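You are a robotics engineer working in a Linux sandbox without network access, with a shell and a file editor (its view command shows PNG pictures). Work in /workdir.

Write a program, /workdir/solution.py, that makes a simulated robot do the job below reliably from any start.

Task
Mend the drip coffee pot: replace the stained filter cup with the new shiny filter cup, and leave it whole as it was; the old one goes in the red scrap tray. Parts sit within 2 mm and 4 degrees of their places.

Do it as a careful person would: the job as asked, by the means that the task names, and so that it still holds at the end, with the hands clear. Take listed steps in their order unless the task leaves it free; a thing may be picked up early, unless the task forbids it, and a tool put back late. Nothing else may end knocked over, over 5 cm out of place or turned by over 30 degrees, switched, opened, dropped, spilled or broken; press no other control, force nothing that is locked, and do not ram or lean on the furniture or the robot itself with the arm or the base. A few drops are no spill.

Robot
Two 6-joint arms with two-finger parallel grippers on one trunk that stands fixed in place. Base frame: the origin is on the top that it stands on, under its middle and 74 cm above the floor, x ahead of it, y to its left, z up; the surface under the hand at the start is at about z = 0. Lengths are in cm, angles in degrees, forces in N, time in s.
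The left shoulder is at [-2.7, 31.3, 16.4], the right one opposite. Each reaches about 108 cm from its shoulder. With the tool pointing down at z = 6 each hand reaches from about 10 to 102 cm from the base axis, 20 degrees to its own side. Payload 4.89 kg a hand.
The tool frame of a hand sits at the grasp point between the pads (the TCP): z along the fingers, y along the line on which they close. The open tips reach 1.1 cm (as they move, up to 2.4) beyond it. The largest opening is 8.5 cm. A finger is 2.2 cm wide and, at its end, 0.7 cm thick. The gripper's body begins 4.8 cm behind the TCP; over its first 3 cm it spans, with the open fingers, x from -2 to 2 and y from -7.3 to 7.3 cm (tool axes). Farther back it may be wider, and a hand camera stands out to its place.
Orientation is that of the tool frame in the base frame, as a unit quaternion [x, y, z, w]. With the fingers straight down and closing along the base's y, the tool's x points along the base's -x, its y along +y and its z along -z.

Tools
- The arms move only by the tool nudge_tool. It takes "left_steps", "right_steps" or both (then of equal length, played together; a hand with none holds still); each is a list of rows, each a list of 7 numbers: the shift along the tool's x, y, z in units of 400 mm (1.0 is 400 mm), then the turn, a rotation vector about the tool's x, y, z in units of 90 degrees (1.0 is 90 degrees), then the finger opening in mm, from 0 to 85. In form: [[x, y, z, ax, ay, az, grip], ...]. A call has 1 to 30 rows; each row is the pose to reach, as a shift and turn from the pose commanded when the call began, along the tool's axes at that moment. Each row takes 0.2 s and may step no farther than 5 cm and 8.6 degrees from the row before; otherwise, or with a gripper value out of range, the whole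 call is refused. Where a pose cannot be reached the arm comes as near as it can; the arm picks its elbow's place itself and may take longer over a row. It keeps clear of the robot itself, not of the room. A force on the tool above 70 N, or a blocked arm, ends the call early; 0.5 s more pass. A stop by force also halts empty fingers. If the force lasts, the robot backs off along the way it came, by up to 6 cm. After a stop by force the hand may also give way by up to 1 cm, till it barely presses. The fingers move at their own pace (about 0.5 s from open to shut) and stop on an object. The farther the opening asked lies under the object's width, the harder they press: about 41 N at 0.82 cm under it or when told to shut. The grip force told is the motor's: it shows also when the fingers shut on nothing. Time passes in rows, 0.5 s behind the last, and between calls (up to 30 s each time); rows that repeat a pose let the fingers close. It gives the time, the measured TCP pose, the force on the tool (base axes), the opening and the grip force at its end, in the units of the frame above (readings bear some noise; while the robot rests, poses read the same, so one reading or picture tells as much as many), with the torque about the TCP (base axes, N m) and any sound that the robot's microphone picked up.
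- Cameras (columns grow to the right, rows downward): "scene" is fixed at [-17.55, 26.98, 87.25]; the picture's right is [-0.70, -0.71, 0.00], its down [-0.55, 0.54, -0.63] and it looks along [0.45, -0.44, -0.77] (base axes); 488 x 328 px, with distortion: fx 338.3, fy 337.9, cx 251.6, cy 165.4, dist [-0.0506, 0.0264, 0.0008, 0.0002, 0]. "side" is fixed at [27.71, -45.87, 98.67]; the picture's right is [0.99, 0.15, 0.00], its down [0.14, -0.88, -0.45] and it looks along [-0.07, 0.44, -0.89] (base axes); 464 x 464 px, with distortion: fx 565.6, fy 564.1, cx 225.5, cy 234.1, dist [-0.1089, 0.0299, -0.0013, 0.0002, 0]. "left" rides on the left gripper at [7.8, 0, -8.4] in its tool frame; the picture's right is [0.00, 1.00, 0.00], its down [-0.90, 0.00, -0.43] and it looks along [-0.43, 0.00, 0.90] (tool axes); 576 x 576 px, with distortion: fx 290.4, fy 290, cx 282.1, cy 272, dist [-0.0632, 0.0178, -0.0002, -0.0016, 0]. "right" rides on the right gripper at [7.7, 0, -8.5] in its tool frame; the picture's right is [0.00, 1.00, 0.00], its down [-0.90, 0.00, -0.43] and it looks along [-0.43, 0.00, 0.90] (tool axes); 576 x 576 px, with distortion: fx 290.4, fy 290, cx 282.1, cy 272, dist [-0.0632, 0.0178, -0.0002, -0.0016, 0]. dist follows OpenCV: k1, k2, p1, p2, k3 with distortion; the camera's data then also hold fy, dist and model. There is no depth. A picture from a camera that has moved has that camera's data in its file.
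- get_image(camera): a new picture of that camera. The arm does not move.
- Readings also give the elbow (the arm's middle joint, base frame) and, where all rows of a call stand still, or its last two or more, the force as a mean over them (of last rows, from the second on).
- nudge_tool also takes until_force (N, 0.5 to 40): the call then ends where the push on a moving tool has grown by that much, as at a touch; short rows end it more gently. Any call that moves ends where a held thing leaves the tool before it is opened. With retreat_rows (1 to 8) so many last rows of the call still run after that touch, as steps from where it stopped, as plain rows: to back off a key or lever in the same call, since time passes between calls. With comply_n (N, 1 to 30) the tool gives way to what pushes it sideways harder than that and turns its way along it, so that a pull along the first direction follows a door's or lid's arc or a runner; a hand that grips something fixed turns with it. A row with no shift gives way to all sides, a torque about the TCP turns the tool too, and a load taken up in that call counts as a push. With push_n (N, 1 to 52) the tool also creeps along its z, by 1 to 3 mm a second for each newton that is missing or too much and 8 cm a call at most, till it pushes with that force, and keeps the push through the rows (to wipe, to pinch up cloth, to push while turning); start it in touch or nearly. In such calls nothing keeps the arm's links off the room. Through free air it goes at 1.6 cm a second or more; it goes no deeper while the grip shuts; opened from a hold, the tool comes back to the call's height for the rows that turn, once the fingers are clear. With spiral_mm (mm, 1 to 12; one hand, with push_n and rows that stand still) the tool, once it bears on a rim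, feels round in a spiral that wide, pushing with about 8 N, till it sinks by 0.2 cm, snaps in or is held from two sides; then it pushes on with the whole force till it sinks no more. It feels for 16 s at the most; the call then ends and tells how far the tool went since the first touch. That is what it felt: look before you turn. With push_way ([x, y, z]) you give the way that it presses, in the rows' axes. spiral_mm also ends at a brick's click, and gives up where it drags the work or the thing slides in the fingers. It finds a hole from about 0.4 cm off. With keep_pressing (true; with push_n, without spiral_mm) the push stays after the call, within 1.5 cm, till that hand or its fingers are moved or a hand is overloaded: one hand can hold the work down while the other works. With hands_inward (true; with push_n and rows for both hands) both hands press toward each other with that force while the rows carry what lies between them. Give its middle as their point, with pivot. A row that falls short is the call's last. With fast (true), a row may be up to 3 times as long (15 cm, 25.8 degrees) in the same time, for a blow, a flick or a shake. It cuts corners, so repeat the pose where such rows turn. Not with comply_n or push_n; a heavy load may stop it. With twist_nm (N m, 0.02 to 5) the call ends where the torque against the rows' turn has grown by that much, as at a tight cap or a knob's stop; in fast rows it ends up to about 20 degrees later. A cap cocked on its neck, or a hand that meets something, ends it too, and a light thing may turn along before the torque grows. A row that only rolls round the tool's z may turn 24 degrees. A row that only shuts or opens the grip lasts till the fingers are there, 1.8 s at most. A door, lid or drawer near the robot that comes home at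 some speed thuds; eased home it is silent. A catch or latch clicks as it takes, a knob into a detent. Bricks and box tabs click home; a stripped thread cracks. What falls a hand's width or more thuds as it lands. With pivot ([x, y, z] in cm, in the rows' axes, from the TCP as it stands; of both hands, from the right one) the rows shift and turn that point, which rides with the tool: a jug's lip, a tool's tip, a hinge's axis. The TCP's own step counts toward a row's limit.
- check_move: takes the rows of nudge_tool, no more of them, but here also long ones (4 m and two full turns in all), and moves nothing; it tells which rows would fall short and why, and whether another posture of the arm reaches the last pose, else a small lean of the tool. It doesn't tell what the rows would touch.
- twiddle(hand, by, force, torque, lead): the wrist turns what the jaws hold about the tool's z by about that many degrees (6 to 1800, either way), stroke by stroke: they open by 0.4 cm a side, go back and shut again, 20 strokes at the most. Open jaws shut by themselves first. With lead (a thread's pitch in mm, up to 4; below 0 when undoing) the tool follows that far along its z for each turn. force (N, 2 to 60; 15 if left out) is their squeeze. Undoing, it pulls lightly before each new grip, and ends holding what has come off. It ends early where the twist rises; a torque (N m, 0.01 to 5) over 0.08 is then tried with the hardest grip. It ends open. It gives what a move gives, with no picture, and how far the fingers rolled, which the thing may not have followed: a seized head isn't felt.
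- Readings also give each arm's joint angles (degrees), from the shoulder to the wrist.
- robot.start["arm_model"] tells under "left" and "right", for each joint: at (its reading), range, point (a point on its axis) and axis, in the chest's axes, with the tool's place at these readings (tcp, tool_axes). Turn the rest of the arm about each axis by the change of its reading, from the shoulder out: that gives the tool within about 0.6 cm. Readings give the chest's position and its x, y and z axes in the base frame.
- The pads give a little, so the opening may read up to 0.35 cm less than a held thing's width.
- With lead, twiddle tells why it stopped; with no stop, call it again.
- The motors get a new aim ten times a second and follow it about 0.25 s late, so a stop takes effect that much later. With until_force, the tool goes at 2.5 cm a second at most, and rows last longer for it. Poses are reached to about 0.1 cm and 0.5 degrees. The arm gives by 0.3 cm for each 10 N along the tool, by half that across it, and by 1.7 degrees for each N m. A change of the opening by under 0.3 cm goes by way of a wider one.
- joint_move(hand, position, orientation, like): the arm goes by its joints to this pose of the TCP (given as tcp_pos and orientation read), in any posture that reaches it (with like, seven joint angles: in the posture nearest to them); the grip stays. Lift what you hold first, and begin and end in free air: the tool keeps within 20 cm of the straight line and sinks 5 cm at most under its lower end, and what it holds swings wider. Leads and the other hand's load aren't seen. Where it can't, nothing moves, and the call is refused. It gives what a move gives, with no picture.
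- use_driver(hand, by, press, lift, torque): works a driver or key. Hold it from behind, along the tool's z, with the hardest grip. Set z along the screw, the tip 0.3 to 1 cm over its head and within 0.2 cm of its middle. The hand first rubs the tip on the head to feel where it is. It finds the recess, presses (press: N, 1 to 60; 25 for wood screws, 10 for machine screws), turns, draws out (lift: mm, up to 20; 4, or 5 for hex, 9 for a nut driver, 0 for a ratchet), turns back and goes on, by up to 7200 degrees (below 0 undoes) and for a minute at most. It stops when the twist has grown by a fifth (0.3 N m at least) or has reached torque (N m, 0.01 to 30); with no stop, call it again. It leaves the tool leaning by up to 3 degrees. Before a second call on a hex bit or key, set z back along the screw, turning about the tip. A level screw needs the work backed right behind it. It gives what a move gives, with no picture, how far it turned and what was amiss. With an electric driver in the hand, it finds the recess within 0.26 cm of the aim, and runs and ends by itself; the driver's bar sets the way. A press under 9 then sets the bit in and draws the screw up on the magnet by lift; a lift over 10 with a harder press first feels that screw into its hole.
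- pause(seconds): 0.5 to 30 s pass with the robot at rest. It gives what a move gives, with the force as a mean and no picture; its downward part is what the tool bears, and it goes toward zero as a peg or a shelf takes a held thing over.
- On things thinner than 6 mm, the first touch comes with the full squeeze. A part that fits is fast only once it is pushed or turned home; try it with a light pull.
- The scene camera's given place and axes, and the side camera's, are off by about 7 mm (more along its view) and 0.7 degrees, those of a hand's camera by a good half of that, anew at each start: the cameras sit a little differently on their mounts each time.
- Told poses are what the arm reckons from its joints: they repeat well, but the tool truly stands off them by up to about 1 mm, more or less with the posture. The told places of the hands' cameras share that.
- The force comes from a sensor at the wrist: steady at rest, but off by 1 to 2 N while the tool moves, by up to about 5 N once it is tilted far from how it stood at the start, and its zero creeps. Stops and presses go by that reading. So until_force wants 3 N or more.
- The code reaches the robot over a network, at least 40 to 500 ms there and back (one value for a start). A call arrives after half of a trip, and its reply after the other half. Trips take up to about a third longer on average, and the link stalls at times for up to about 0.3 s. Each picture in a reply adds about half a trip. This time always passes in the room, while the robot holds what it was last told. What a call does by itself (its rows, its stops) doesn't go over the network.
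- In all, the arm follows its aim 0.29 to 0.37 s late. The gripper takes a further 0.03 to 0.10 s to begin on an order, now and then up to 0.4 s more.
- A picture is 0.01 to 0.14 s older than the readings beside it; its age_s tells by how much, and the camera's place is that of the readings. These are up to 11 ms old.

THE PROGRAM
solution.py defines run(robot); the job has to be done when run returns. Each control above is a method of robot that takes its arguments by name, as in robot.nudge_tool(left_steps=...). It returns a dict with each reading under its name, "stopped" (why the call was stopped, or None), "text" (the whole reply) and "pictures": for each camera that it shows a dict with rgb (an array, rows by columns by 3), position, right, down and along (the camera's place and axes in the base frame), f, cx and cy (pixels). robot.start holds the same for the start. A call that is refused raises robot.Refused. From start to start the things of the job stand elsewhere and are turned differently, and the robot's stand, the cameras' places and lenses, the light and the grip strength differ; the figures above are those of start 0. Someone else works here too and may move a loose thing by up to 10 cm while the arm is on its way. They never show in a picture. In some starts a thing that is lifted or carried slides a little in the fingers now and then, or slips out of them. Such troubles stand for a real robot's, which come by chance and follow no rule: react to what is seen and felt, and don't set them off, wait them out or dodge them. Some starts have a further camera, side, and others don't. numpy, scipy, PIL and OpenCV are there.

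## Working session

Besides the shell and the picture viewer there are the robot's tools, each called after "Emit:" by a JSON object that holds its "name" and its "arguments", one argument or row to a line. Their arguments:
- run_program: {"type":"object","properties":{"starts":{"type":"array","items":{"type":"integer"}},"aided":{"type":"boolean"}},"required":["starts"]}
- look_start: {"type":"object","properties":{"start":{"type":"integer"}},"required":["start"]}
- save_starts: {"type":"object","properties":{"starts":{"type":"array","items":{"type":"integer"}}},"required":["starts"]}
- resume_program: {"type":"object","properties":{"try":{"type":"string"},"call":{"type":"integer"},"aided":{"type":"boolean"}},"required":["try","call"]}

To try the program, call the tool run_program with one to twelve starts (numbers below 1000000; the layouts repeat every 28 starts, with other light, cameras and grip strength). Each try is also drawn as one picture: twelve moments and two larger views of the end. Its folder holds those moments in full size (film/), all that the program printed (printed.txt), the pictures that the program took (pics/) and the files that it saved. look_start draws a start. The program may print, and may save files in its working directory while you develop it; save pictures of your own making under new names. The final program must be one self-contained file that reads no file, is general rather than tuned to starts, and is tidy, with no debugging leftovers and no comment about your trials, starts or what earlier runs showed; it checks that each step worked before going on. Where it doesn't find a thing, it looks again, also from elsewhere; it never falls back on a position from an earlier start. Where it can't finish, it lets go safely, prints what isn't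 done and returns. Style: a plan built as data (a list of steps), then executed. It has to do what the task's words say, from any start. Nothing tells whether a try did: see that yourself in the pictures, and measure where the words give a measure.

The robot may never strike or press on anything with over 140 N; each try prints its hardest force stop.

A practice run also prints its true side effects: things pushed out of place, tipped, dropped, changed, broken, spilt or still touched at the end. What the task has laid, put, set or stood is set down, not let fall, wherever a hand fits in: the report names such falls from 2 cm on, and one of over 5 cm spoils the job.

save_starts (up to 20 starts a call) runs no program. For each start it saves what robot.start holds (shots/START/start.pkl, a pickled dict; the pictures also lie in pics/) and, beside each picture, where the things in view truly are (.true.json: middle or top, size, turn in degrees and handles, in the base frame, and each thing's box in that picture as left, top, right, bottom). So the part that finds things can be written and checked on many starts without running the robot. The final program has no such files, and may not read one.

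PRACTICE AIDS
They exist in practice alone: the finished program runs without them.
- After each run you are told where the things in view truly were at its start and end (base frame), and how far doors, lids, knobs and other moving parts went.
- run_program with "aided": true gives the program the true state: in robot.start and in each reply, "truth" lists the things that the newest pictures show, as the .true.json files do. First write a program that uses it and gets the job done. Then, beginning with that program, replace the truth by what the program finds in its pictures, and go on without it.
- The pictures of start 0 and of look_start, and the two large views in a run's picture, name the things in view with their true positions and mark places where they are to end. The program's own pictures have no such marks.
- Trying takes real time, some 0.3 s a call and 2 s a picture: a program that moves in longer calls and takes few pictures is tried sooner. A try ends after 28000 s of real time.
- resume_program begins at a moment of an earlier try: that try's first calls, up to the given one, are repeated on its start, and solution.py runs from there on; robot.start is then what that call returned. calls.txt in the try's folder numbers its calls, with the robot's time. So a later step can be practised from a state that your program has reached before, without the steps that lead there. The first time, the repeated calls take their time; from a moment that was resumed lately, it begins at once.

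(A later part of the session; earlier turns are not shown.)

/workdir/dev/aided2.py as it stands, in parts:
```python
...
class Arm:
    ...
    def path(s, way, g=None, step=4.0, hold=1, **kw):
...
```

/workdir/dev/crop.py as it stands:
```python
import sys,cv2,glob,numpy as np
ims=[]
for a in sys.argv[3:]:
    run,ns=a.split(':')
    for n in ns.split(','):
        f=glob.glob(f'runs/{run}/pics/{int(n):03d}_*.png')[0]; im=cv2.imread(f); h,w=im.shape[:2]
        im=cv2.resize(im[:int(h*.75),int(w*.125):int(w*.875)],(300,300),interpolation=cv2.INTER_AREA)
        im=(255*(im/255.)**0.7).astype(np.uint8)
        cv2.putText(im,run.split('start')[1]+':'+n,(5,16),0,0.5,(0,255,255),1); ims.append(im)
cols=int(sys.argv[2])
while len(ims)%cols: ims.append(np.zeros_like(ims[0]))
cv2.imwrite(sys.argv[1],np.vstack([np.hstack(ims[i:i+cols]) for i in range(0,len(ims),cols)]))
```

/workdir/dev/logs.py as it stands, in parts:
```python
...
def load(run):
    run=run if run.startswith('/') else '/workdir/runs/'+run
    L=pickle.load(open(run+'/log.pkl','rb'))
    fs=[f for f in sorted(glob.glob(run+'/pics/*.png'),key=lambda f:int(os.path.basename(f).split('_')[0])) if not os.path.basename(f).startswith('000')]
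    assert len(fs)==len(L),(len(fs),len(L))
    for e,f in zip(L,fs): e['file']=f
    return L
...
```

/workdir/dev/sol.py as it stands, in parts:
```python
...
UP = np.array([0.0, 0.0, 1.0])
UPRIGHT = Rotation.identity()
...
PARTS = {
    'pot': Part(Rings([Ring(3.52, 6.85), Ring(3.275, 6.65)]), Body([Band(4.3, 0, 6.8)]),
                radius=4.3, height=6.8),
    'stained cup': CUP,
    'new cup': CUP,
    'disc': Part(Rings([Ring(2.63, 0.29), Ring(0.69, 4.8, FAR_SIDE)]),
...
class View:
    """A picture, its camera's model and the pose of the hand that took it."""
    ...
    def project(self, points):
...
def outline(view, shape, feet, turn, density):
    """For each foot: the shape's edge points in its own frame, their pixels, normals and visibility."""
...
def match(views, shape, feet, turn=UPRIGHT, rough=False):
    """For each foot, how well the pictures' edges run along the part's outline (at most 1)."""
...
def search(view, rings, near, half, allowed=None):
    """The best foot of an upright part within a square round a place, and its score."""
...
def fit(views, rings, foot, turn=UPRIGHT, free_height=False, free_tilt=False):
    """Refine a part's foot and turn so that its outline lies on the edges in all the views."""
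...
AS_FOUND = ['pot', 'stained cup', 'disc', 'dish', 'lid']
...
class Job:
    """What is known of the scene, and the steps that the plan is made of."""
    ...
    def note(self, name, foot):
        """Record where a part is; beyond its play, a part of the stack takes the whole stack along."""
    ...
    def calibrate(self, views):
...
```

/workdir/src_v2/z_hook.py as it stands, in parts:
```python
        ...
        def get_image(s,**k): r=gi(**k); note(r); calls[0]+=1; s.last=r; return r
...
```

View /workdir/pics/tA.png

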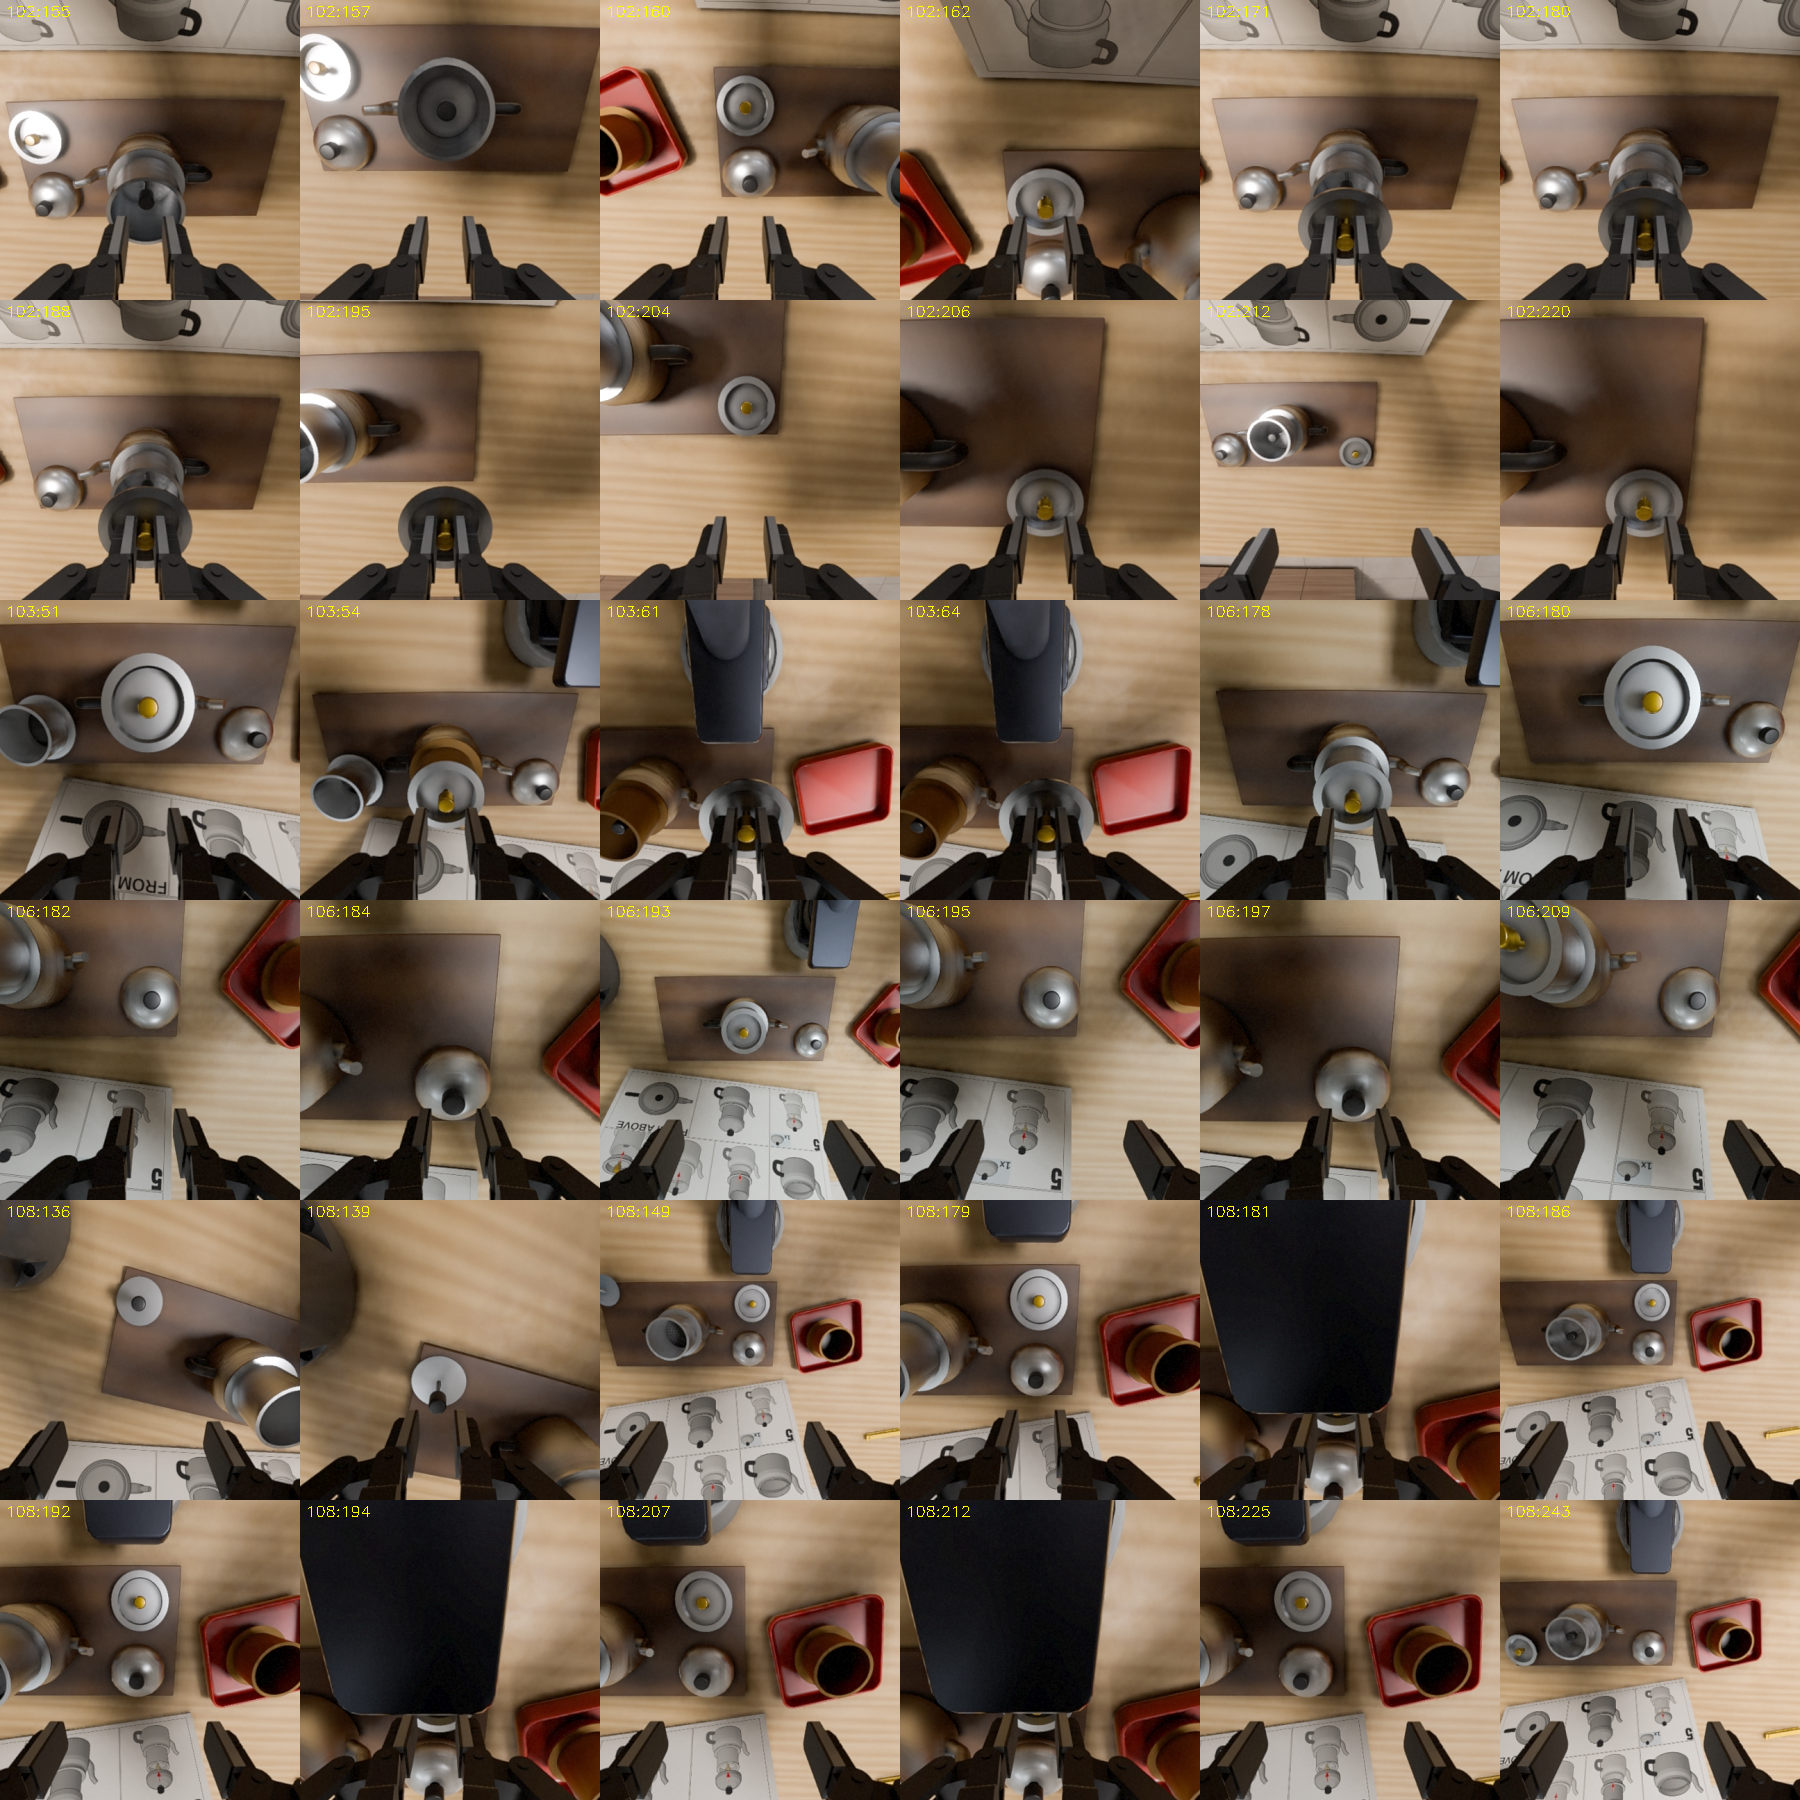

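```bash
cd /workdir; python - <<'EOF'
import json,glob,numpy as np
for s in (103,106,108,109,110):
    print(s)
    for f in sorted(glob.glob(f'runs/023_start{s}/pics/*.json'))[16:22]:
        j=json.load(open(f)); r=j['right']; print('  ',f[-13:-5],np.round(j['position'],1),'yaw %.0f'%(np.degrees(np.arctan2(r[1],r[0]))-90))
EOF
grep -n "def put_on_board" -B2 -A28 src_v1/c_job.py | cut -c1-140; python dev/crop.py pics/tA.png 6 023_start106:60,62,72,148,156,158 023_start109:62,72,150,160,162,170 2>&1 | tail -1; ls runs/023_start109/pics/*.png | xargs -n1 basename | sed 's/_.*//' | tr '\n' ' '
```

```text
103
   051_left [ 14.8 -11.7  26.8] yaw 0
   054_left [  7.9 -11.5  26.9] yaw -0
   061_left [ 3.6  1.4 26.9] yaw -0
   064_left [ 3.5  1.4 27. ] yaw 0
   073_left [ 14.8 -11.7  25.4] yaw 0
   075_left [  7.9 -11.5  25.5] yaw -0
106
   050_left [ 14.8 -11.6  26.9] yaw 0
   052_left [  8.1 -11.5  26.9] yaw -0
   060_left [ 3.2  1.9 26.9] yaw -0
   062_left [  3.5 -23.7  27. ] yaw 0
   072_left [ 14.8 -11.5  25.4] yaw 0
   074_left [  8.  -11.4  25.4] yaw -0
108
   052_left [ 15.  -11.6  26.9] yaw 0
   055_left [  7.9 -11.5  26.9] yaw -0
   062_left [ 3.8  0.4 26.9] yaw -0
   072_left [ 14.9 -11.7  25.4] yaw -0
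   074_left [  7.9 -11.4  25.6] yaw -0
   082_left [  3.4 -27.6  29.2] yaw 14
109
   051_left [ 15.1 -10.8  26.9] yaw 0
   054_left [  8.3 -10.6  27. ] yaw 0
   061_left [ 3.8  2.1 26.9] yaw 0
   071_left [ 15.3 -10.7  25.5] yaw 0
   073_left [  8.3 -10.6  25.6] yaw 0
   081_left [  3.4 -24.1  29.1] yaw 0
110
   050_left [ 15.  -11.7  27. ] yaw -0
   053_left [  8.  -11.6  27. ] yaw -0
   060_left [ 3.7  2.9 26.8] yaw -15
   070_left [ 15.1 -11.6  25.4] yaw 0
   072_left [  8.  -11.6  25.5] yaw 0
   080_left [  3.2 -27.1  29.2] yaw 15
357-        self.feet[name] = spot
358-
359:    def put_on_board(self, name):
360-        """Park the held part on the bare spot of the board that lies farthest from everything."""
361-        radius = PARTS[name].radius
362-        along, across = BOARD_SIZE / 2 - radius - 0.6
363-        spots = [self.board.point(a * along, b * across) for a in (-1, -0.6, 0.6, 1) for b in (-1, 0, 1)]
364-        obstacles = self.obstacles(name)
365-        spots.sort(key=lambda spot: -(apart(obstacles[:, :3], spot) - obstacles[:, 3]).min())
366-        for spot in spots[:4]:
367-            yaw = self.free_yaw(name, spot)
368-            view = self.carry_over(spot, yaw)
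369-            points = grid(spot, radius, 0.15)
370-            shown = (apart(points, spot) < radius) & view.unhidden(points)
371-            edginess = np.linalg.norm(sample(view.edges, view.project(points)), axis=-1)
372-            if ((edginess > 0.8) & shown).sum() <= 0.05 * shown.sum():
373-                return self.set_down(name, spot, yaw)
374-        raise Setback(f'there is no bare spot for the {name}')
375-
376-    def put_in_tray(self, name):
377-        for _ in range(2):
378-            spot = self.tray.centre + limited(self.board.centre - self.tray.centre, 0.5)
379-            view = self.carry_over(spot, 0)
380-            points = grid(spot, 4.0, 0.25)
381-            shown = (apart(points, spot) < 4.0) & view.unhidden(points)
382-            if (is_red(sample(view.rgb, view.project(points))) & shown).sum() >= 0.9 * shown.sum():
383-                break
384-            self.locate_tray()
385-        self.set_down(name, spot, 0)
386-        view = self.locate_tray()
387-        foot, score = search(view, CUP.rings, self.tray.centre, 3.0)
IndexError: list index out of range
000 000 000 000 002 009 012 015 018 020 023 025 028 030 037 041 051 054 061 071 073 081 090 092 094 102 110 113 115 122 124 131 133 136 138 145 147 154 156 164 166 168 171 177 179 186 188 190 193 199 201 208 210 217 219 
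```

```bash
cd /workdir; python - <<'EOF'
import json,glob,numpy as np,cv2
def ray(run,n,u,v):
    j=json.load(open(glob.glob(f'runs/{run}/pics/{n:03d}_*.json')[0]))
    im=cv2.imread(glob.glob(f'runs/{run}/pics/{n:03d}_*.png')[0]); h,w=im.shape[:2]
    U,V=w*.125+u/300*w*.75, v/300*h*.75
    K=np.array([[j['f'],0,j['cx']],[0,j['fy'],j['cy']],[0,0,1]]); x,y=cv2.undistortPoints(np.array([[[U,V]]]),K,np.array(j['dist'],float))[0,0]
    d=x*np.array(j['right'])+y*np.array(j['down'])+np.array(j['along']); return np.array(j['position']),d/np.linalg.norm(d)
def tri(R):
    A=sum(np.eye(3)-np.outer(d,d) for p,d in R); b=sum((np.eye(3)-np.outer(d,d))@p for p,d in R); return np.linalg.solve(A,b).round(1)
r='023_start108'
print(tri([ray(r,181,124,212),ray(r,186,152,72),ray(r,179,126,41)]), ray(r,181,0,0)[0])
print(tri([ray(r,181,210,208),ray(r,186,171,71),ray(r,179,168,38)]))
r='023_start106'
print(tri([ray(r,193,208,66),ray(r,178,275,80)]))
EOF
python dev/crop.py pics/tA.png 6 023_start106:60,62 023_start109:61,168,171 023_start110:60 023_start108:216,223,225,243,249,251
```

```text
[ 7.5 -0.5 10. ] [ 3.66  0.52 16.15]
[ 7.3  2.2 10.2]
[ 7.  -2.5 11.1]
```

View /workdir/pics/tA.png

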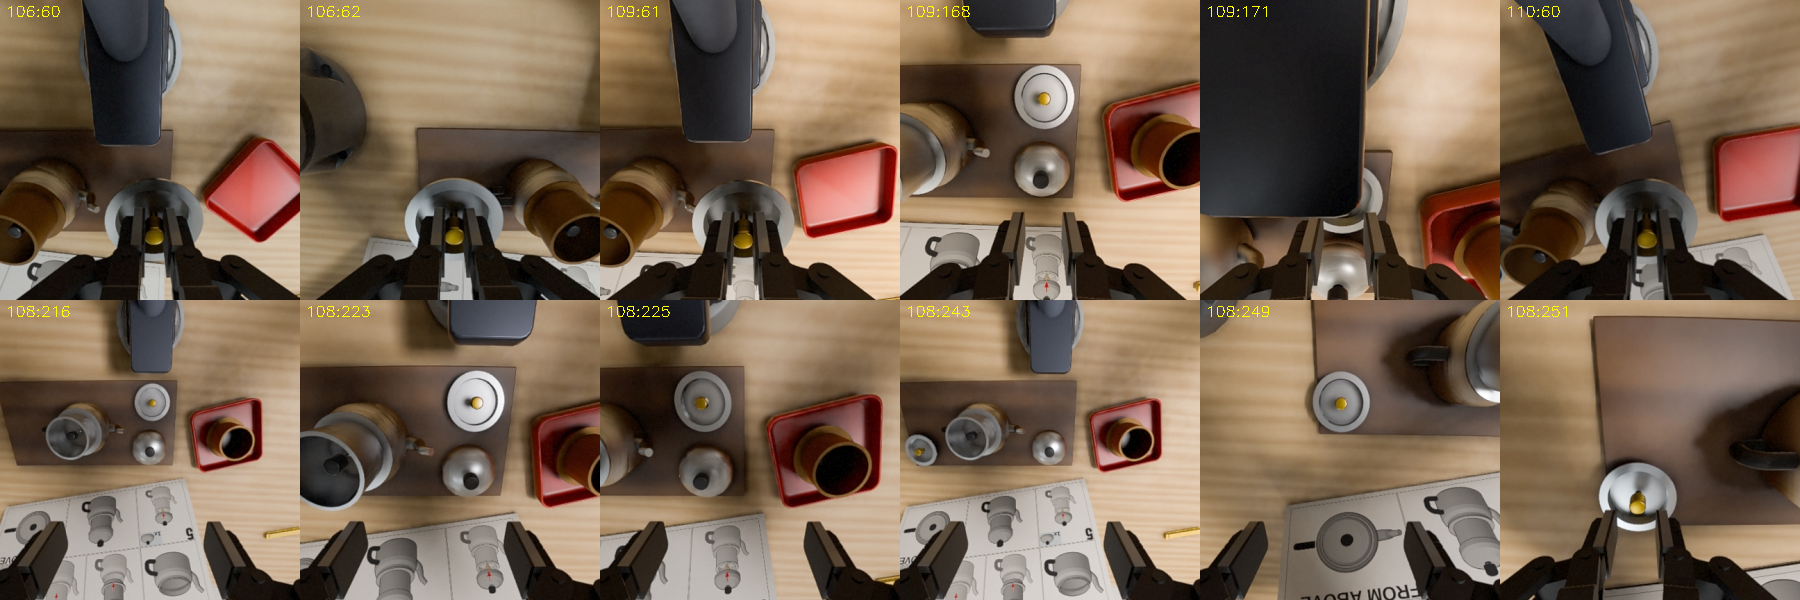

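```bash
cd /workdir; cp solution.py dev/final_v1.py; cat > solution.py <<'EOF'
import numpy as np
def run(robot):
    s=robot.start
    side='right' if s['right_opening']<8 else 'left'
    r=robot.get_image(camera=side)
    print(side,r[side+'_tcp_pos'],r[side+'_orientation'],r[side+'_opening'],r[side+'_contact_force'])
    for t in r['truth']:
        if any(k in t['name'] for k in('dish','cup','drip pot')): print(t['name'],t['centre'],t.get('foot_top_z'),t.get('tilt'))
EOF
python - <<'EOF'
import glob,pickle
for s in (102,111):
    c=[l.split()[0] for l in open(f'/workdir/runs/023_start{s}/calls.txt') if 'get_image' in l]
    p=[f[-20:].split('/')[-1][:3] for f in sorted(glob.glob(f'/workdir/runs/023_start{s}/pics/*.png'))][4:]
    print(s,[(a,b) for a,b in zip(p,c) if (s==102 and 160<=int(a)<=212) or (s==111 and 45<int(a)<70)])
st=pickle.load(open('/workdir/shots/0/start.pkl','rb')); print(st['arm_model']['left']['range'])
EOF
sed -n 136,150p runs/023_start102/calls.txt | tr '\n' ';'
```

```text
102 [('160', '130'), ('162', '132'), ('169', '138'), ('171', '140'), ('177', '146'), ('180', '148'), ('186', '154'), ('188', '156'), ('195', '162'), ('204', '170'), ('206', '172'), ('212', '177')]
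111 [('048', '39'), ('050', '41'), ('058', '47'), ('067', '54'), ('069', '56')]
[[-170.0, 170.0], [-95.0, 112.0], [0.0, 0.0], [2.0, 164.0], [-66.0, 273.0], [-170.0, 170.0], [-175.0, 175.0]]
136 293.8 s nudge_tool;137 296.7 s nudge_tool;138 297.0 s get_image;139 299.6 s nudge_tool;140 299.9 s get_image;141 301.6 s nudge_tool;142 303.6 s nudge_tool;143 306.2 s nudge_tool;144 308.5 s nudge_tool;145 310.7 s nudge_tool;146 311.0 s get_image;147 313.6 s nudge_tool;148 314.0 s get_image;149 315.6 s nudge_tool;150 317.6 s nudge_tool;
```

Emit:
{"name": "resume_program", "arguments": {
  "try": "023_start111",
  "call": 47,
  "aided": true
}}

```text
start 111: the program crashed; ended at 92 s after 1 calls; force stops 0; side effects: wj dish is still touched; picture: runs/024_start111/film.png
truly, at the start (base frame, cm): drip pot middle [25.7, -11.6, 4.2], turned -90.0 degrees; shiny filter cup middle [28.7, -23.9, 4.2], turned -180.0 degrees; drip pot lid middle [25.7, -11.5, 14.5], turned -90.0 degrees; stained filter cup middle [25.7, -11.5, 9.4], turned -90.0 degrees; scrap top [30.4, 14.9, 0.4], turned -92.0 degrees; kitchen scale middle [83.0, -40.0, 16.9], turned 0.0 degrees; drip coffee pot leaflet middle [47.7, -21.0, 13.3], turned -87.0 degrees; kitchen scale tare button middle [88.5, -48.6, 17.9], slid to -0.0 (shut 0.0, open 0.2); dial middle [80.0, -14.0, 20.8], turned to 0.0 degrees (shut 0.0, open 355.0); kitchen timer middle [80.0, -14.0, 17.7], turned 0.0 degrees; red scrap tray middle [30.4, 14.9, 1.4], turned -92.0 degrees
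truly, at the end (base frame, cm): drip pot middle [25.7, -11.6, 4.2], turned -90.0 degrees; shiny filter cup middle [28.7, -23.9, 4.2], turned 180.0 degrees; coffee press disc middle [25.7, -11.4, 8.9], turned -90.0 degrees; water spreader dish middle [22.1, 1.5, 16.6], turned -85.0 degrees; drip pot lid middle [30.2, 1.1, 3.1], turned -89.0 degrees; stained filter cup middle [25.7, -11.4, 9.4], turned -90.0 degrees; scrap top [30.4, 14.9, 0.4], turned -92.0 degrees; coffee board middle [25.7, -11.5, 0.4], turned -90.0 degrees; red scrap tray middle [30.4, 14.9, 1.4], turned -92.0 degrees; drip coffee pot leaflet middle [47.7, -21.0, 13.3], turned -87.0 degrees
truly, parts that move: kitchen scale tare button slides from 0 (shut) to 2 (open) mm: -0 at the start, -0 to -0 on the way, -0 at the end; dial turns from 0 (shut) to 355 (open) degrees: 0 at the start, 0 to 0 on the way, 0 at the end; bag clip jaw turns from 0 (shut) to 110 (open) degrees: -0 at the start, -0 to -0 on the way, -0 at the end
Traceback (most recent call last):
  File "solution.py", line 6, in run
    print(side,r[side+'_tcp_pos'],r[side+'_orientation'],r[side+'_opening'],r[side+'_contact_force'])
               ~^^^^^^^^^^^^^^^^^
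KeyError: 'left_tcp_pos'
```

Emit:
{"name": "resume_program", "arguments": {
  "try": "023_start111",
  "call": 50,
  "aided": true
}}

```text
start 111: the program crashed; ended at 102 s after 1 calls; force stops 0; side effects: wj dish is still touched; picture: runs/025_start111/film.png
truly, at the start (base frame, cm): drip pot middle [25.7, -11.6, 4.2], turned -90.0 degrees; shiny filter cup middle [28.7, -23.9, 4.2], turned -180.0 degrees; drip pot lid middle [25.7, -11.5, 14.5], turned -90.0 degrees; stained filter cup middle [25.7, -11.5, 9.4], turned -90.0 degrees; scrap top [30.4, 14.9, 0.4], turned -92.0 degrees; kitchen scale middle [83.0, -40.0, 16.9], turned 0.0 degrees; drip coffee pot leaflet middle [47.7, -21.0, 13.3], turned -87.0 degrees; kitchen scale tare button middle [88.5, -48.6, 17.9], slid to -0.0 (shut 0.0, open 0.2); dial middle [80.0, -14.0, 20.8], turned to 0.0 degrees (shut 0.0, open 355.0); kitchen timer middle [80.0, -14.0, 17.7], turned 0.0 degrees; red scrap tray middle [30.4, 14.9, 1.4], turned -92.0 degrees
truly, at the end (base frame, cm): drip pot middle [25.7, -11.6, 4.2], turned -90.0 degrees; shiny filter cup middle [28.7, -23.9, 4.2], turned 180.0 degrees; coffee press disc middle [25.7, -11.4, 8.9], turned -90.0 degrees; water spreader dish middle [22.0, 1.5, 2.1], turned -85.0 degrees; drip pot lid middle [30.2, 1.1, 3.1], turned -89.0 degrees; stained filter cup middle [25.7, -11.4, 9.4], turned -90.0 degrees; scrap top [30.4, 14.9, 0.4], turned -92.0 degrees; coffee board middle [25.7, -11.5, 0.4], turned -90.0 degrees; red scrap tray middle [30.4, 14.9, 1.4], turned -92.0 degrees; drip coffee pot leaflet middle [47.7, -21.0, 13.3], turned -87.0 degrees; bag clip middle [51.7, 34.5, 0.6], turned -170.0 degrees;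 bag clip jaw middle [51.6, 35.0, 0.9], turned to -0.0 degrees (shut 0.0, open 110.0)
truly, parts that move: kitchen scale tare button slides from 0 (shut) to 2 (open) mm: -0 at the start, -0 to -0 on the way, -0 at the end; dial turns from 0 (shut) to 355 (open) degrees: 0 at the start, 0 to 0 on the way, 0 at the end; bag clip jaw turns from 0 (shut) to 110 (open) degrees: -0 at the start, -0 to -0 on the way, -0 at the end
Traceback (most recent call last):
  File "solution.py", line 6, in run
    print(side,r[side+'_tcp_pos'],r[side+'_orientation'],r[side+'_opening'],r[side+'_contact_force'])
               ~^^^^^^^^^^^^^^^^^
KeyError: 'left_tcp_pos'
```

Emit:
{"name": "resume_program", "arguments": {
  "try": "023_start111",
  "call": 52,
  "aided": true
}}

```text
start 111: the program crashed; ended at 106 s after 1 calls; force stops 0; side effects: wj dish is still touched; picture: runs/026_start111/film.png
truly, at the start (base frame, cm): drip pot middle [25.7, -11.6, 4.2], turned -90.0 degrees; shiny filter cup middle [28.7, -23.9, 4.2], turned -180.0 degrees; drip pot lid middle [25.7, -11.5, 14.5], turned -90.0 degrees; stained filter cup middle [25.7, -11.5, 9.4], turned -90.0 degrees; scrap top [30.4, 14.9, 0.4], turned -92.0 degrees; kitchen scale middle [83.0, -40.0, 16.9], turned 0.0 degrees; drip coffee pot leaflet middle [47.7, -21.0, 13.3], turned -87.0 degrees; kitchen scale tare button middle [88.5, -48.6, 17.9], slid to -0.0 (shut 0.0, open 0.2); dial middle [80.0, -14.0, 20.8], turned to 0.0 degrees (shut 0.0, open 355.0); kitchen timer middle [80.0, -14.0, 17.7], turned 0.0 degrees; red scrap tray middle [30.4, 14.9, 1.4], turned -92.0 degrees
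truly, at the end (base frame, cm): drip pot middle [25.7, -11.6, 4.2], turned -90.0 degrees; shiny filter cup middle [28.7, -23.9, 4.2], turned 180.0 degrees; coffee press disc middle [25.7, -11.4, 8.9], turned -90.0 degrees; water spreader dish middle [22.0, 1.5, 5.5], turned -85.0 degrees; drip pot lid middle [30.2, 1.1, 3.1], turned -89.0 degrees; stained filter cup middle [25.7, -11.4, 9.4], turned -90.0 degrees; scrap top [30.4, 14.9, 0.4], turned -92.0 degrees; coffee board middle [25.7, -11.5, 0.4], turned -90.0 degrees; red scrap tray middle [30.4, 14.9, 1.4], turned -92.0 degrees; drip coffee pot leaflet middle [47.7, -21.0, 13.3], turned -87.0 degrees; bag clip middle [51.7, 34.5, 0.6], turned -170.0 degrees
truly, parts that move: kitchen scale tare button slides from 0 (shut) to 2 (open) mm: -0 at the start, -0 to -0 on the way, -0 at the end; dial turns from 0 (shut) to 355 (open) degrees: 0 at the start, 0 to 0 on the way, 0 at the end; bag clip jaw turns from 0 (shut) to 110 (open) degrees: -0 at the start, -0 to -0 on the way, -0 at the end
Traceback (most recent call last):
  File "solution.py", line 6, in run
    print(side,r[side+'_tcp_pos'],r[side+'_orientation'],r[side+'_opening'],r[side+'_contact_force'])
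               ~^^^^^^^^^^^^^^^^^
KeyError: 'left_tcp_pos'
```

Emit:
{"name": "resume_program", "arguments": {
  "try": "023_start102",
  "call": 143,
  "aided": true
}}

```text
start 102: the program crashed; ended at 307 s after 1 calls; force stops 0; side effects: wj dish is still touched; picture: runs/027_start102/film.png
truly, at the start (base frame, cm): drip pot middle [39.3, -3.4, 4.2], turned 90.0 degrees; shiny filter cup middle [36.3, 8.9, 4.2], turned 0.0 degrees; drip pot lid middle [39.3, -3.5, 14.5], turned 90.0 degrees; stained filter cup middle [39.3, -3.5, 9.4], turned 90.0 degrees; scrap top [38.7, -31.8, 0.4], turned 110.0 degrees; red scrap tray middle [38.7, -31.8, 1.4], turned 110.0 degrees; coffee board middle [39.3, -3.5, 0.4], turned 90.0 degrees
truly, at the end (base frame, cm): drip pot middle [39.3, -3.4, 4.2], turned 90.0 degrees; shiny filter cup middle [39.3, -3.4, 9.4], turned 89.0 degrees; water spreader dish middle [39.3, -3.4, 13.8], turned 89.0 degrees; drip pot lid middle [43.5, -16.1, 3.1], turned 90.0 degrees; stained filter cup middle [38.9, -31.4, 3.8], turned 90.0 degrees; scrap top [38.7, -31.8, 0.4], turned 110.0 degrees; coffee board middle [39.3, -3.5, 0.4], turned 90.0 degrees; drip coffee pot leaflet middle [16.9, 0.0, 13.3], turned 89.0 degrees; red scrap tray middle [38.7, -31.8, 1.4], turned 110.0 degrees
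truly, parts that move: bag clip jaw turns from 0 (shut) to 110 (open) degrees: -0 at the start, -0 to -0 on the way, -0 at the end
Traceback (most recent call last):
  File "solution.py", line 6, in run
    print(side,r[side+'_tcp_pos'],r[side+'_orientation'],r[side+'_opening'],r[side+'_contact_force'])
               ~^^^^^^^^^^^^^^^^^
KeyError: 'right_tcp_pos'
```

```bash
cd /workdir; cat > solution.py <<'EOF'
def run(robot):
    s=robot.start
    side='right' if s['right_opening']<8 else 'left'
    print(side,s[side+'_tcp_pos'],s[side+'_orientation'],s[side+'_opening'],s[side+'_contact_force'],s['stopped'])
    for t in robot.get_image(camera=side)['truth']:
        if any(k in t['name'] for k in('dish','cup','drip pot')): print(t['name'],t['centre'],t.get('foot_top_z'),t.get('tilt'))
EOF
```

```text
(no output)
```

Emit:
{"name": "resume_program", "arguments": {
  "try": "023_start111",
  "call": 51,
  "aided": true
}}

```text
start 111: the program ran to its end; ended at 104 s after 1 calls; force stops 0; side effects: wj dish is still touched; picture: runs/028_start111/film.png
truly, at the start (base frame, cm): drip pot middle [25.7, -11.6, 4.2], turned -90.0 degrees; shiny filter cup middle [28.7, -23.9, 4.2], turned -180.0 degrees; drip pot lid middle [25.7, -11.5, 14.5], turned -90.0 degrees; stained filter cup middle [25.7, -11.5, 9.4], turned -90.0 degrees; scrap top [30.4, 14.9, 0.4], turned -92.0 degrees; kitchen scale middle [83.0, -40.0, 16.9], turned 0.0 degrees; drip coffee pot leaflet middle [47.7, -21.0, 13.3], turned -87.0 degrees; kitchen scale tare button middle [88.5, -48.6, 17.9], slid to -0.0 (shut 0.0, open 0.2); dial middle [80.0, -14.0, 20.8], turned to 0.0 degrees (shut 0.0, open 355.0); kitchen timer middle [80.0, -14.0, 17.7],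 turned 0.0 degrees; red scrap tray middle [30.4, 14.9, 1.4], turned -92.0 degrees
truly, at the end (base frame, cm): drip pot middle [25.7, -11.6, 4.2], turned -90.0 degrees; shiny filter cup middle [28.7, -23.9, 4.2], turned 180.0 degrees; coffee press disc middle [25.7, -11.4, 8.9], turned -90.0 degrees; water spreader dish middle [22.0, 1.5, 2.1], turned -85.0 degrees; drip pot lid middle [30.2, 1.1, 3.1], turned -89.0 degrees; stained filter cup middle [25.7, -11.4, 9.4], turned -90.0 degrees; scrap top [30.4, 14.9, 0.4], turned -92.0 degrees; coffee board middle [25.7, -11.5, 0.4], turned -90.0 degrees; red scrap tray middle [30.4, 14.9, 1.4], turned -92.0 degrees; drip coffee pot leaflet middle [47.7, -21.0, 13.3], turned -87.0 degrees; bag clip middle [51.7, 34.5, 0.6], turned -170.0 degrees; bag clip jaw middle [51.6, 35.0, 0.9], turned to -0.0 degrees (shut 0.0, open 110.0)
truly, parts that move: kitchen scale tare button slides from 0 (shut) to 2 (open) mm: -0 at the start, -0 to -0 on the way, -0 at the end; dial turns from 0 (shut) to 355 (open) degrees: 0 at the start, 0 to 0 on the way, 0 at the end; bag clip jaw turns from 0 (shut) to 110 (open) degrees: -0 at the start, -0 to -0 on the way, -0 at the end
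left [22.11, 1.53, 3.89] [-0.001, 1.0, 0.0, -0.001] 2.5 [-0.3, -0.6, 0.7] None
drip pot [25.7, -11.6, 4.2] [0.8, 7.6] 0
shiny filter cup [28.7, -23.9, 4.2] [0.8, 7.6] 0
water spreader dish [22.0, 1.5, 2.1] [0.8, 3.4] 0
drip pot lid [30.2, 1.1, 3.1] [0.8, 5.3] 0
stained filter cup [25.7, -11.4, 9.4] [6.0, 12.8] 0
```

Emit:
{"name": "resume_program", "arguments": {
  "try": "023_start102",
  "call": 143,
  "aided": true
}}

```text
start 102: the program ran to its end; ended at 307 s after 1 calls; force stops 0; side effects: wj dish is still touched; picture: runs/029_start102/film.png
truly, at the start (base frame, cm): drip pot middle [39.3, -3.4, 4.2], turned 90.0 degrees; shiny filter cup middle [36.3, 8.9, 4.2], turned 0.0 degrees; drip pot lid middle [39.3, -3.5, 14.5], turned 90.0 degrees; stained filter cup middle [39.3, -3.5, 9.4], turned 90.0 degrees; scrap top [38.7, -31.8, 0.4], turned 110.0 degrees; red scrap tray middle [38.7, -31.8, 1.4], turned 110.0 degrees; coffee board middle [39.3, -3.5, 0.4], turned 90.0 degrees
truly, at the end (base frame, cm): drip pot middle [39.3, -3.4, 4.2], turned 90.0 degrees; shiny filter cup middle [39.3, -3.4, 9.4], turned 89.0 degrees; coffee press disc middle [39.2, -3.4, 8.9], turned 89.0 degrees; water spreader dish middle [39.3, -3.4, 13.8], turned 89.0 degrees; drip pot lid middle [43.5, -16.1, 3.1], turned 90.0 degrees; stained filter cup middle [38.9, -31.4, 3.8], turned 90.0 degrees; scrap top [38.7, -31.8, 0.4], turned 110.0 degrees; coffee board middle [39.3, -3.5, 0.4], turned 90.0 degrees; drip coffee pot leaflet middle [16.9, 0.0, 13.3], turned 89.0 degrees; red scrap tray middle [38.7, -31.8, 1.4], turned 110.0 degrees
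right [39.43, -3.43, 15.77] [-0.001, 1.0, 0.002, -0.002] 1.28 [0.3, 0.1, 0.1] stopped in row 9 (right hand): the force on the tool changed by as much as was asked; the commanded pose now lies on the row's line, as far along as the tool got
drip pot [39.3, -3.4, 4.2] [0.8, 7.6] 0
shiny filter cup [39.3, -3.4, 9.4] [6.0, 12.8] 0
water spreader dish [39.3, -3.4, 13.8] [12.3, 15.3] 3
drip pot lid [43.5, -16.1, 3.1] [0.8, 5.3] 0
stained filter cup [38.9, -31.4, 3.8] [0.4, 7.2] 0
```

```bash
cd /workdir; cp dev/final_v1.py solution.py; grep -h "LOWER dish" runs/01[5-9]*/trace.txt runs/02*/trace.txt | awk '{print $3, $5,$6,$7,$8}' | tr -d '[]' | awk '{printf "%s/%s/%s  ", $1,$2,$4}'; echo; grep -h -B1 "LOWER dish" runs/01[5-9]*/trace.txt runs/02*/trace.txt | grep -o "HELD err.*tilt [0-9]*" | tr -d '[]' | awk '{printf "%s,%s,%s t%s | ", $3,$4,$5,$7}'
```

```text
0.02/0.05/3.28  0.01/-0.11/3.33  0.01/-0.03/3.36  -0.01/-0./3.26  0.03/-0.12/3.31  0.01/-0.1/3.36  0.02/-0.01/3.29  0.04/0.05/3.31  0.04/0.03/3.25  0.82/-0.06/3.35  -0.06/-0.09/3.35  0.02/0.09/3.27  0.48/0.05/3.29  0.86/0.17/3.29  0.98/0.19/3.29  0.58/0.17/3.3  0.76/0.19/3.3  0.23/0.2/3.3  0.01/-0.04/3.34  0.01/0.1/3.33  0.02/0.01/3.31  0.01/-0.03/3.32  0.01/0.04/3.32  0.02/0.05/3.35  0.90/0.09/3.29  0.84/0.01/3.29  -0.00/0.04/3.29  -0.02/0.01/3.27  0.00/-0.03/3.35  0.01/-0.01/3.33  -0.01/-0.07/3.33  -0.00/-0.02/3.34  -0.00/-0.01/3.34  0.05/-0.03/3.35  0.04/-0.01/3.29  0.04/-0.01/3.28  0.02/0.04/3.33  0.03/-0.03/3.33  0.00/0.04/3.23  -0.03/-0.06/3.27  0.04/0.01/3.34  -0.01/0.01/3.35  0.01/0./3.28  0.05/0.02/3.33  0.03/-0.02/3.32  0.01/-0.01/3.35  0.00/0.05/3.28  -0.00/0.03/3.26  -0.01/-0.04/3.32  0.05/0.07/3.27  0.01/0.02/3.29  0.02/-0.02/3.32  0.01/0.03/3.34  -0.01/0.05/3.3  0.02/0.01/3.26  0.00/0.01/3.22  0.00/0.02/3.31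  0.00/0.03/3.32  0.02/0.04/3.33  0.01/-0.01/3.29  0.01/0.02/3.29  -0.03/0.03/3.28  0.00/-0.07/3.29  
0.1,-0.07,0.02 t0 | 0.05,-0.08,0.01 t0 | -0.08,0.1,0.01 t0 | -0.,0.04,-0.01 t0 | -0.07,-0.03,0.03 t1 | -0.05,0.03,0.01 t0 | 0.,-0.11,0.02 t0 | -0.05,-0.05,0.04 t0 | -0.01,-0.05,0.04 t0 | 0.06,-0.09,0.02 t1 | 0.07,-0.08,-0.06 t0 | 0.,0.06,0.02 t0 | -0.01,0.05,0.48 t10 | -0.19,0.1,0.56 t11 | -0.17,0.08,0.58 t11 | -0.17,0.11,0.58 t11 | -0.13,0.09,0.56 t11 | -0.13,0.09,0.23 t5 | 0.06,0.,0.01 t0 | -0.1,-0.01,0.01 t0 | -0.,-0.05,0.02 t0 | 0.03,0.08,0.01 t0 | 0.07,0.02,0.01 t0 | -0.02,0.09,0.02 t0 | 0.01,0.06,0. t0 | 0.09,0.07,0.04 t1 | 0.05,0.08,-0. t0 | -0.03,-0.08,-0.02 t0 | -0.04,-0.08,0. t0 | 0.06,0.01,0.01 t0 | 0.02,-0.09,-0.01 t0 | -0.02,0.07,-0. t0 | -0.01,0.06,-0. t0 | -0.06,0.03,0.05 t0 | -0.01,0.05,0.04 t0 | 0.1,0.12,0.04 t0 | 0.02,0.11,0.02 t0 | -0.07,-0.03,0.03 t0 | -0.07,-0.02,0. t0 | -0.1,0.01,-0.03 t0 | -0.,-0.04,0.04 t0 | 0.05,-0.01,-0.01 t0 | -0.11,0.05,0.01 t0 | 0.02,0.13,0.05 t0 | -0.01,0.03,0.03 t0 | 0.01,0.07,0.01 t0 | -0.07,0.05,0. t0 | -0.1,0.01,-0. t0 | -0.09,0.08,-0.01 t0 | -0.08,0.13,0.05 t0 | 0.11,0.03,0.01 t0 | 0.02,-0.05,0.02 t0 | -0.02,0.01,0.01 t0 | -0.01,-0.01,-0.01 t0 | 0.1,0.05,0.02 t0 | 0.05,0.1,0. t0 | -0.04,0.01,0. t0 | 0.09,-0.01,0. t0 | 0.03,0.08,0.02 t0 | -0.01,0.,0.01 t0 | 0.07,-0.04,0.01 t0 | 0.04,0.04,-0.03 t0 | -0.,0.04,0. t0 | 
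```

```bash
cd /workdir; cat > dev/t10.py <<'EOF'
import sys,json,glob; sys.path[:0]=['dev']
from sol import *
np.set_printoptions(precision=2,suppress=True,linewidth=200)
def views(run):
    V={}
    for f in sorted(glob.glob(f'runs/{run}/pics/*.json')):
        n=int(f.split('/')[-1][:3])
        if n==0: continue
        j=json.load(open(f)); j['rgb']=cv2.imread(f[:-5]+'.png')[:,:,::-1]; V[n]=j
    return V
def mk(j,mount=np.zeros(6),opening=8.5):
    A=np.array([j[k] for k in('right','down','along')]).T; B=np.array([[0,1,0],[-.9023,0,-.4309],[-.4309,0,.9023]]).T
    R=Rotation.from_matrix(A@B.T); return View(j,mount,(np.array(j['position'])-R.apply([7.8,0,-8.4]),R,opening))
def calib(P,ns,lid,cup):
    j=Job.__new__(Job); j.feet={}; j.stack=list(AS_FOUND); j.off_axis=dict.fromkeys(PARTS,np.zeros(3)); j.hand=type('H',(),{})()
    j.note('lid',np.array(lid)); j.note('new cup',np.array(cup)); j.calibrate([mk(P[n]) for n in ns]); return j.hand.mount
if __name__=='__main__':
    P=views('023_start106'); m=calib(P,[9,11,15,18,20,23,25],[15.7,-11.5,12.2],[18.7,-23.9,.8]); print(m)
    r=PARTS['lid'].rings
    for a,b in((182,184),(195,197),(214,216)):
        A,B=mk(P[a],m,2.8),mk(P[b],m,2.8)
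        f,s=search(A,r,np.array([19.6,.9,.8]),2); f=fit([A],r,f)[0]; g,t=search(B,r,f,.8)
        print(a,A.eye,f,'%.2f'%s,b,g,'%.2f'%t,fit([B],r,g)[0],fit([A,B],r,f,free_height=True,free_tilt=True)[0],'%.2f'%match([B],r,f[None])[0])
        im=[]
        for v,ff in((A,f),(B,f),(B,g)):
            _,px,_,seen=outline(v,r,ff[None],UPRIGHT,64); c=v.project(ff+2*UP).astype(int); x=cv2.resize(v.rgb[c[1]-80:c[1]+80,c[0]-80:c[0]+80,::-1],None,fx=3,fy=3,interpolation=cv2.INTER_CUBIC)
            x=(255*(x/255.)**.7).astype(np.uint8)
            for q in px[0][seen[0]]: cv2.circle(x,tuple(((q-c+80+.5)*3).astype(int).tolist()),1,(0,255,0),-1)
            im.append(x)
        if a==182: cv2.imwrite('pics/tA.png',np.hstack(im))
EOF
python dev/t10.py
```

```text
[-0.43  0.24 -0.01 -0.05 -0.12 -0.26]
182 [18.61  1.04 26.98] [19.19  1.59  0.8 ] 0.85 184 [19.59  1.75  0.8 ] 0.76 [19.77  1.67  0.8 ] [19.17  1.59  0.84] 0.73
195 [18.63  1.09 27.02] [19.19  1.59  0.8 ] 0.85 197 [19.59  1.75  0.8 ] 0.77 [19.69  1.71  0.8 ] [19.16  1.6   0.82] 0.76
214 [18.8   1.14 27.1 ] [19.19  1.61  0.8 ] 0.83 216 [19.19  1.61  0.8 ] 0.74 [19.23  1.59  0.8 ] [19.16  1.6   0.84] 0.74
```

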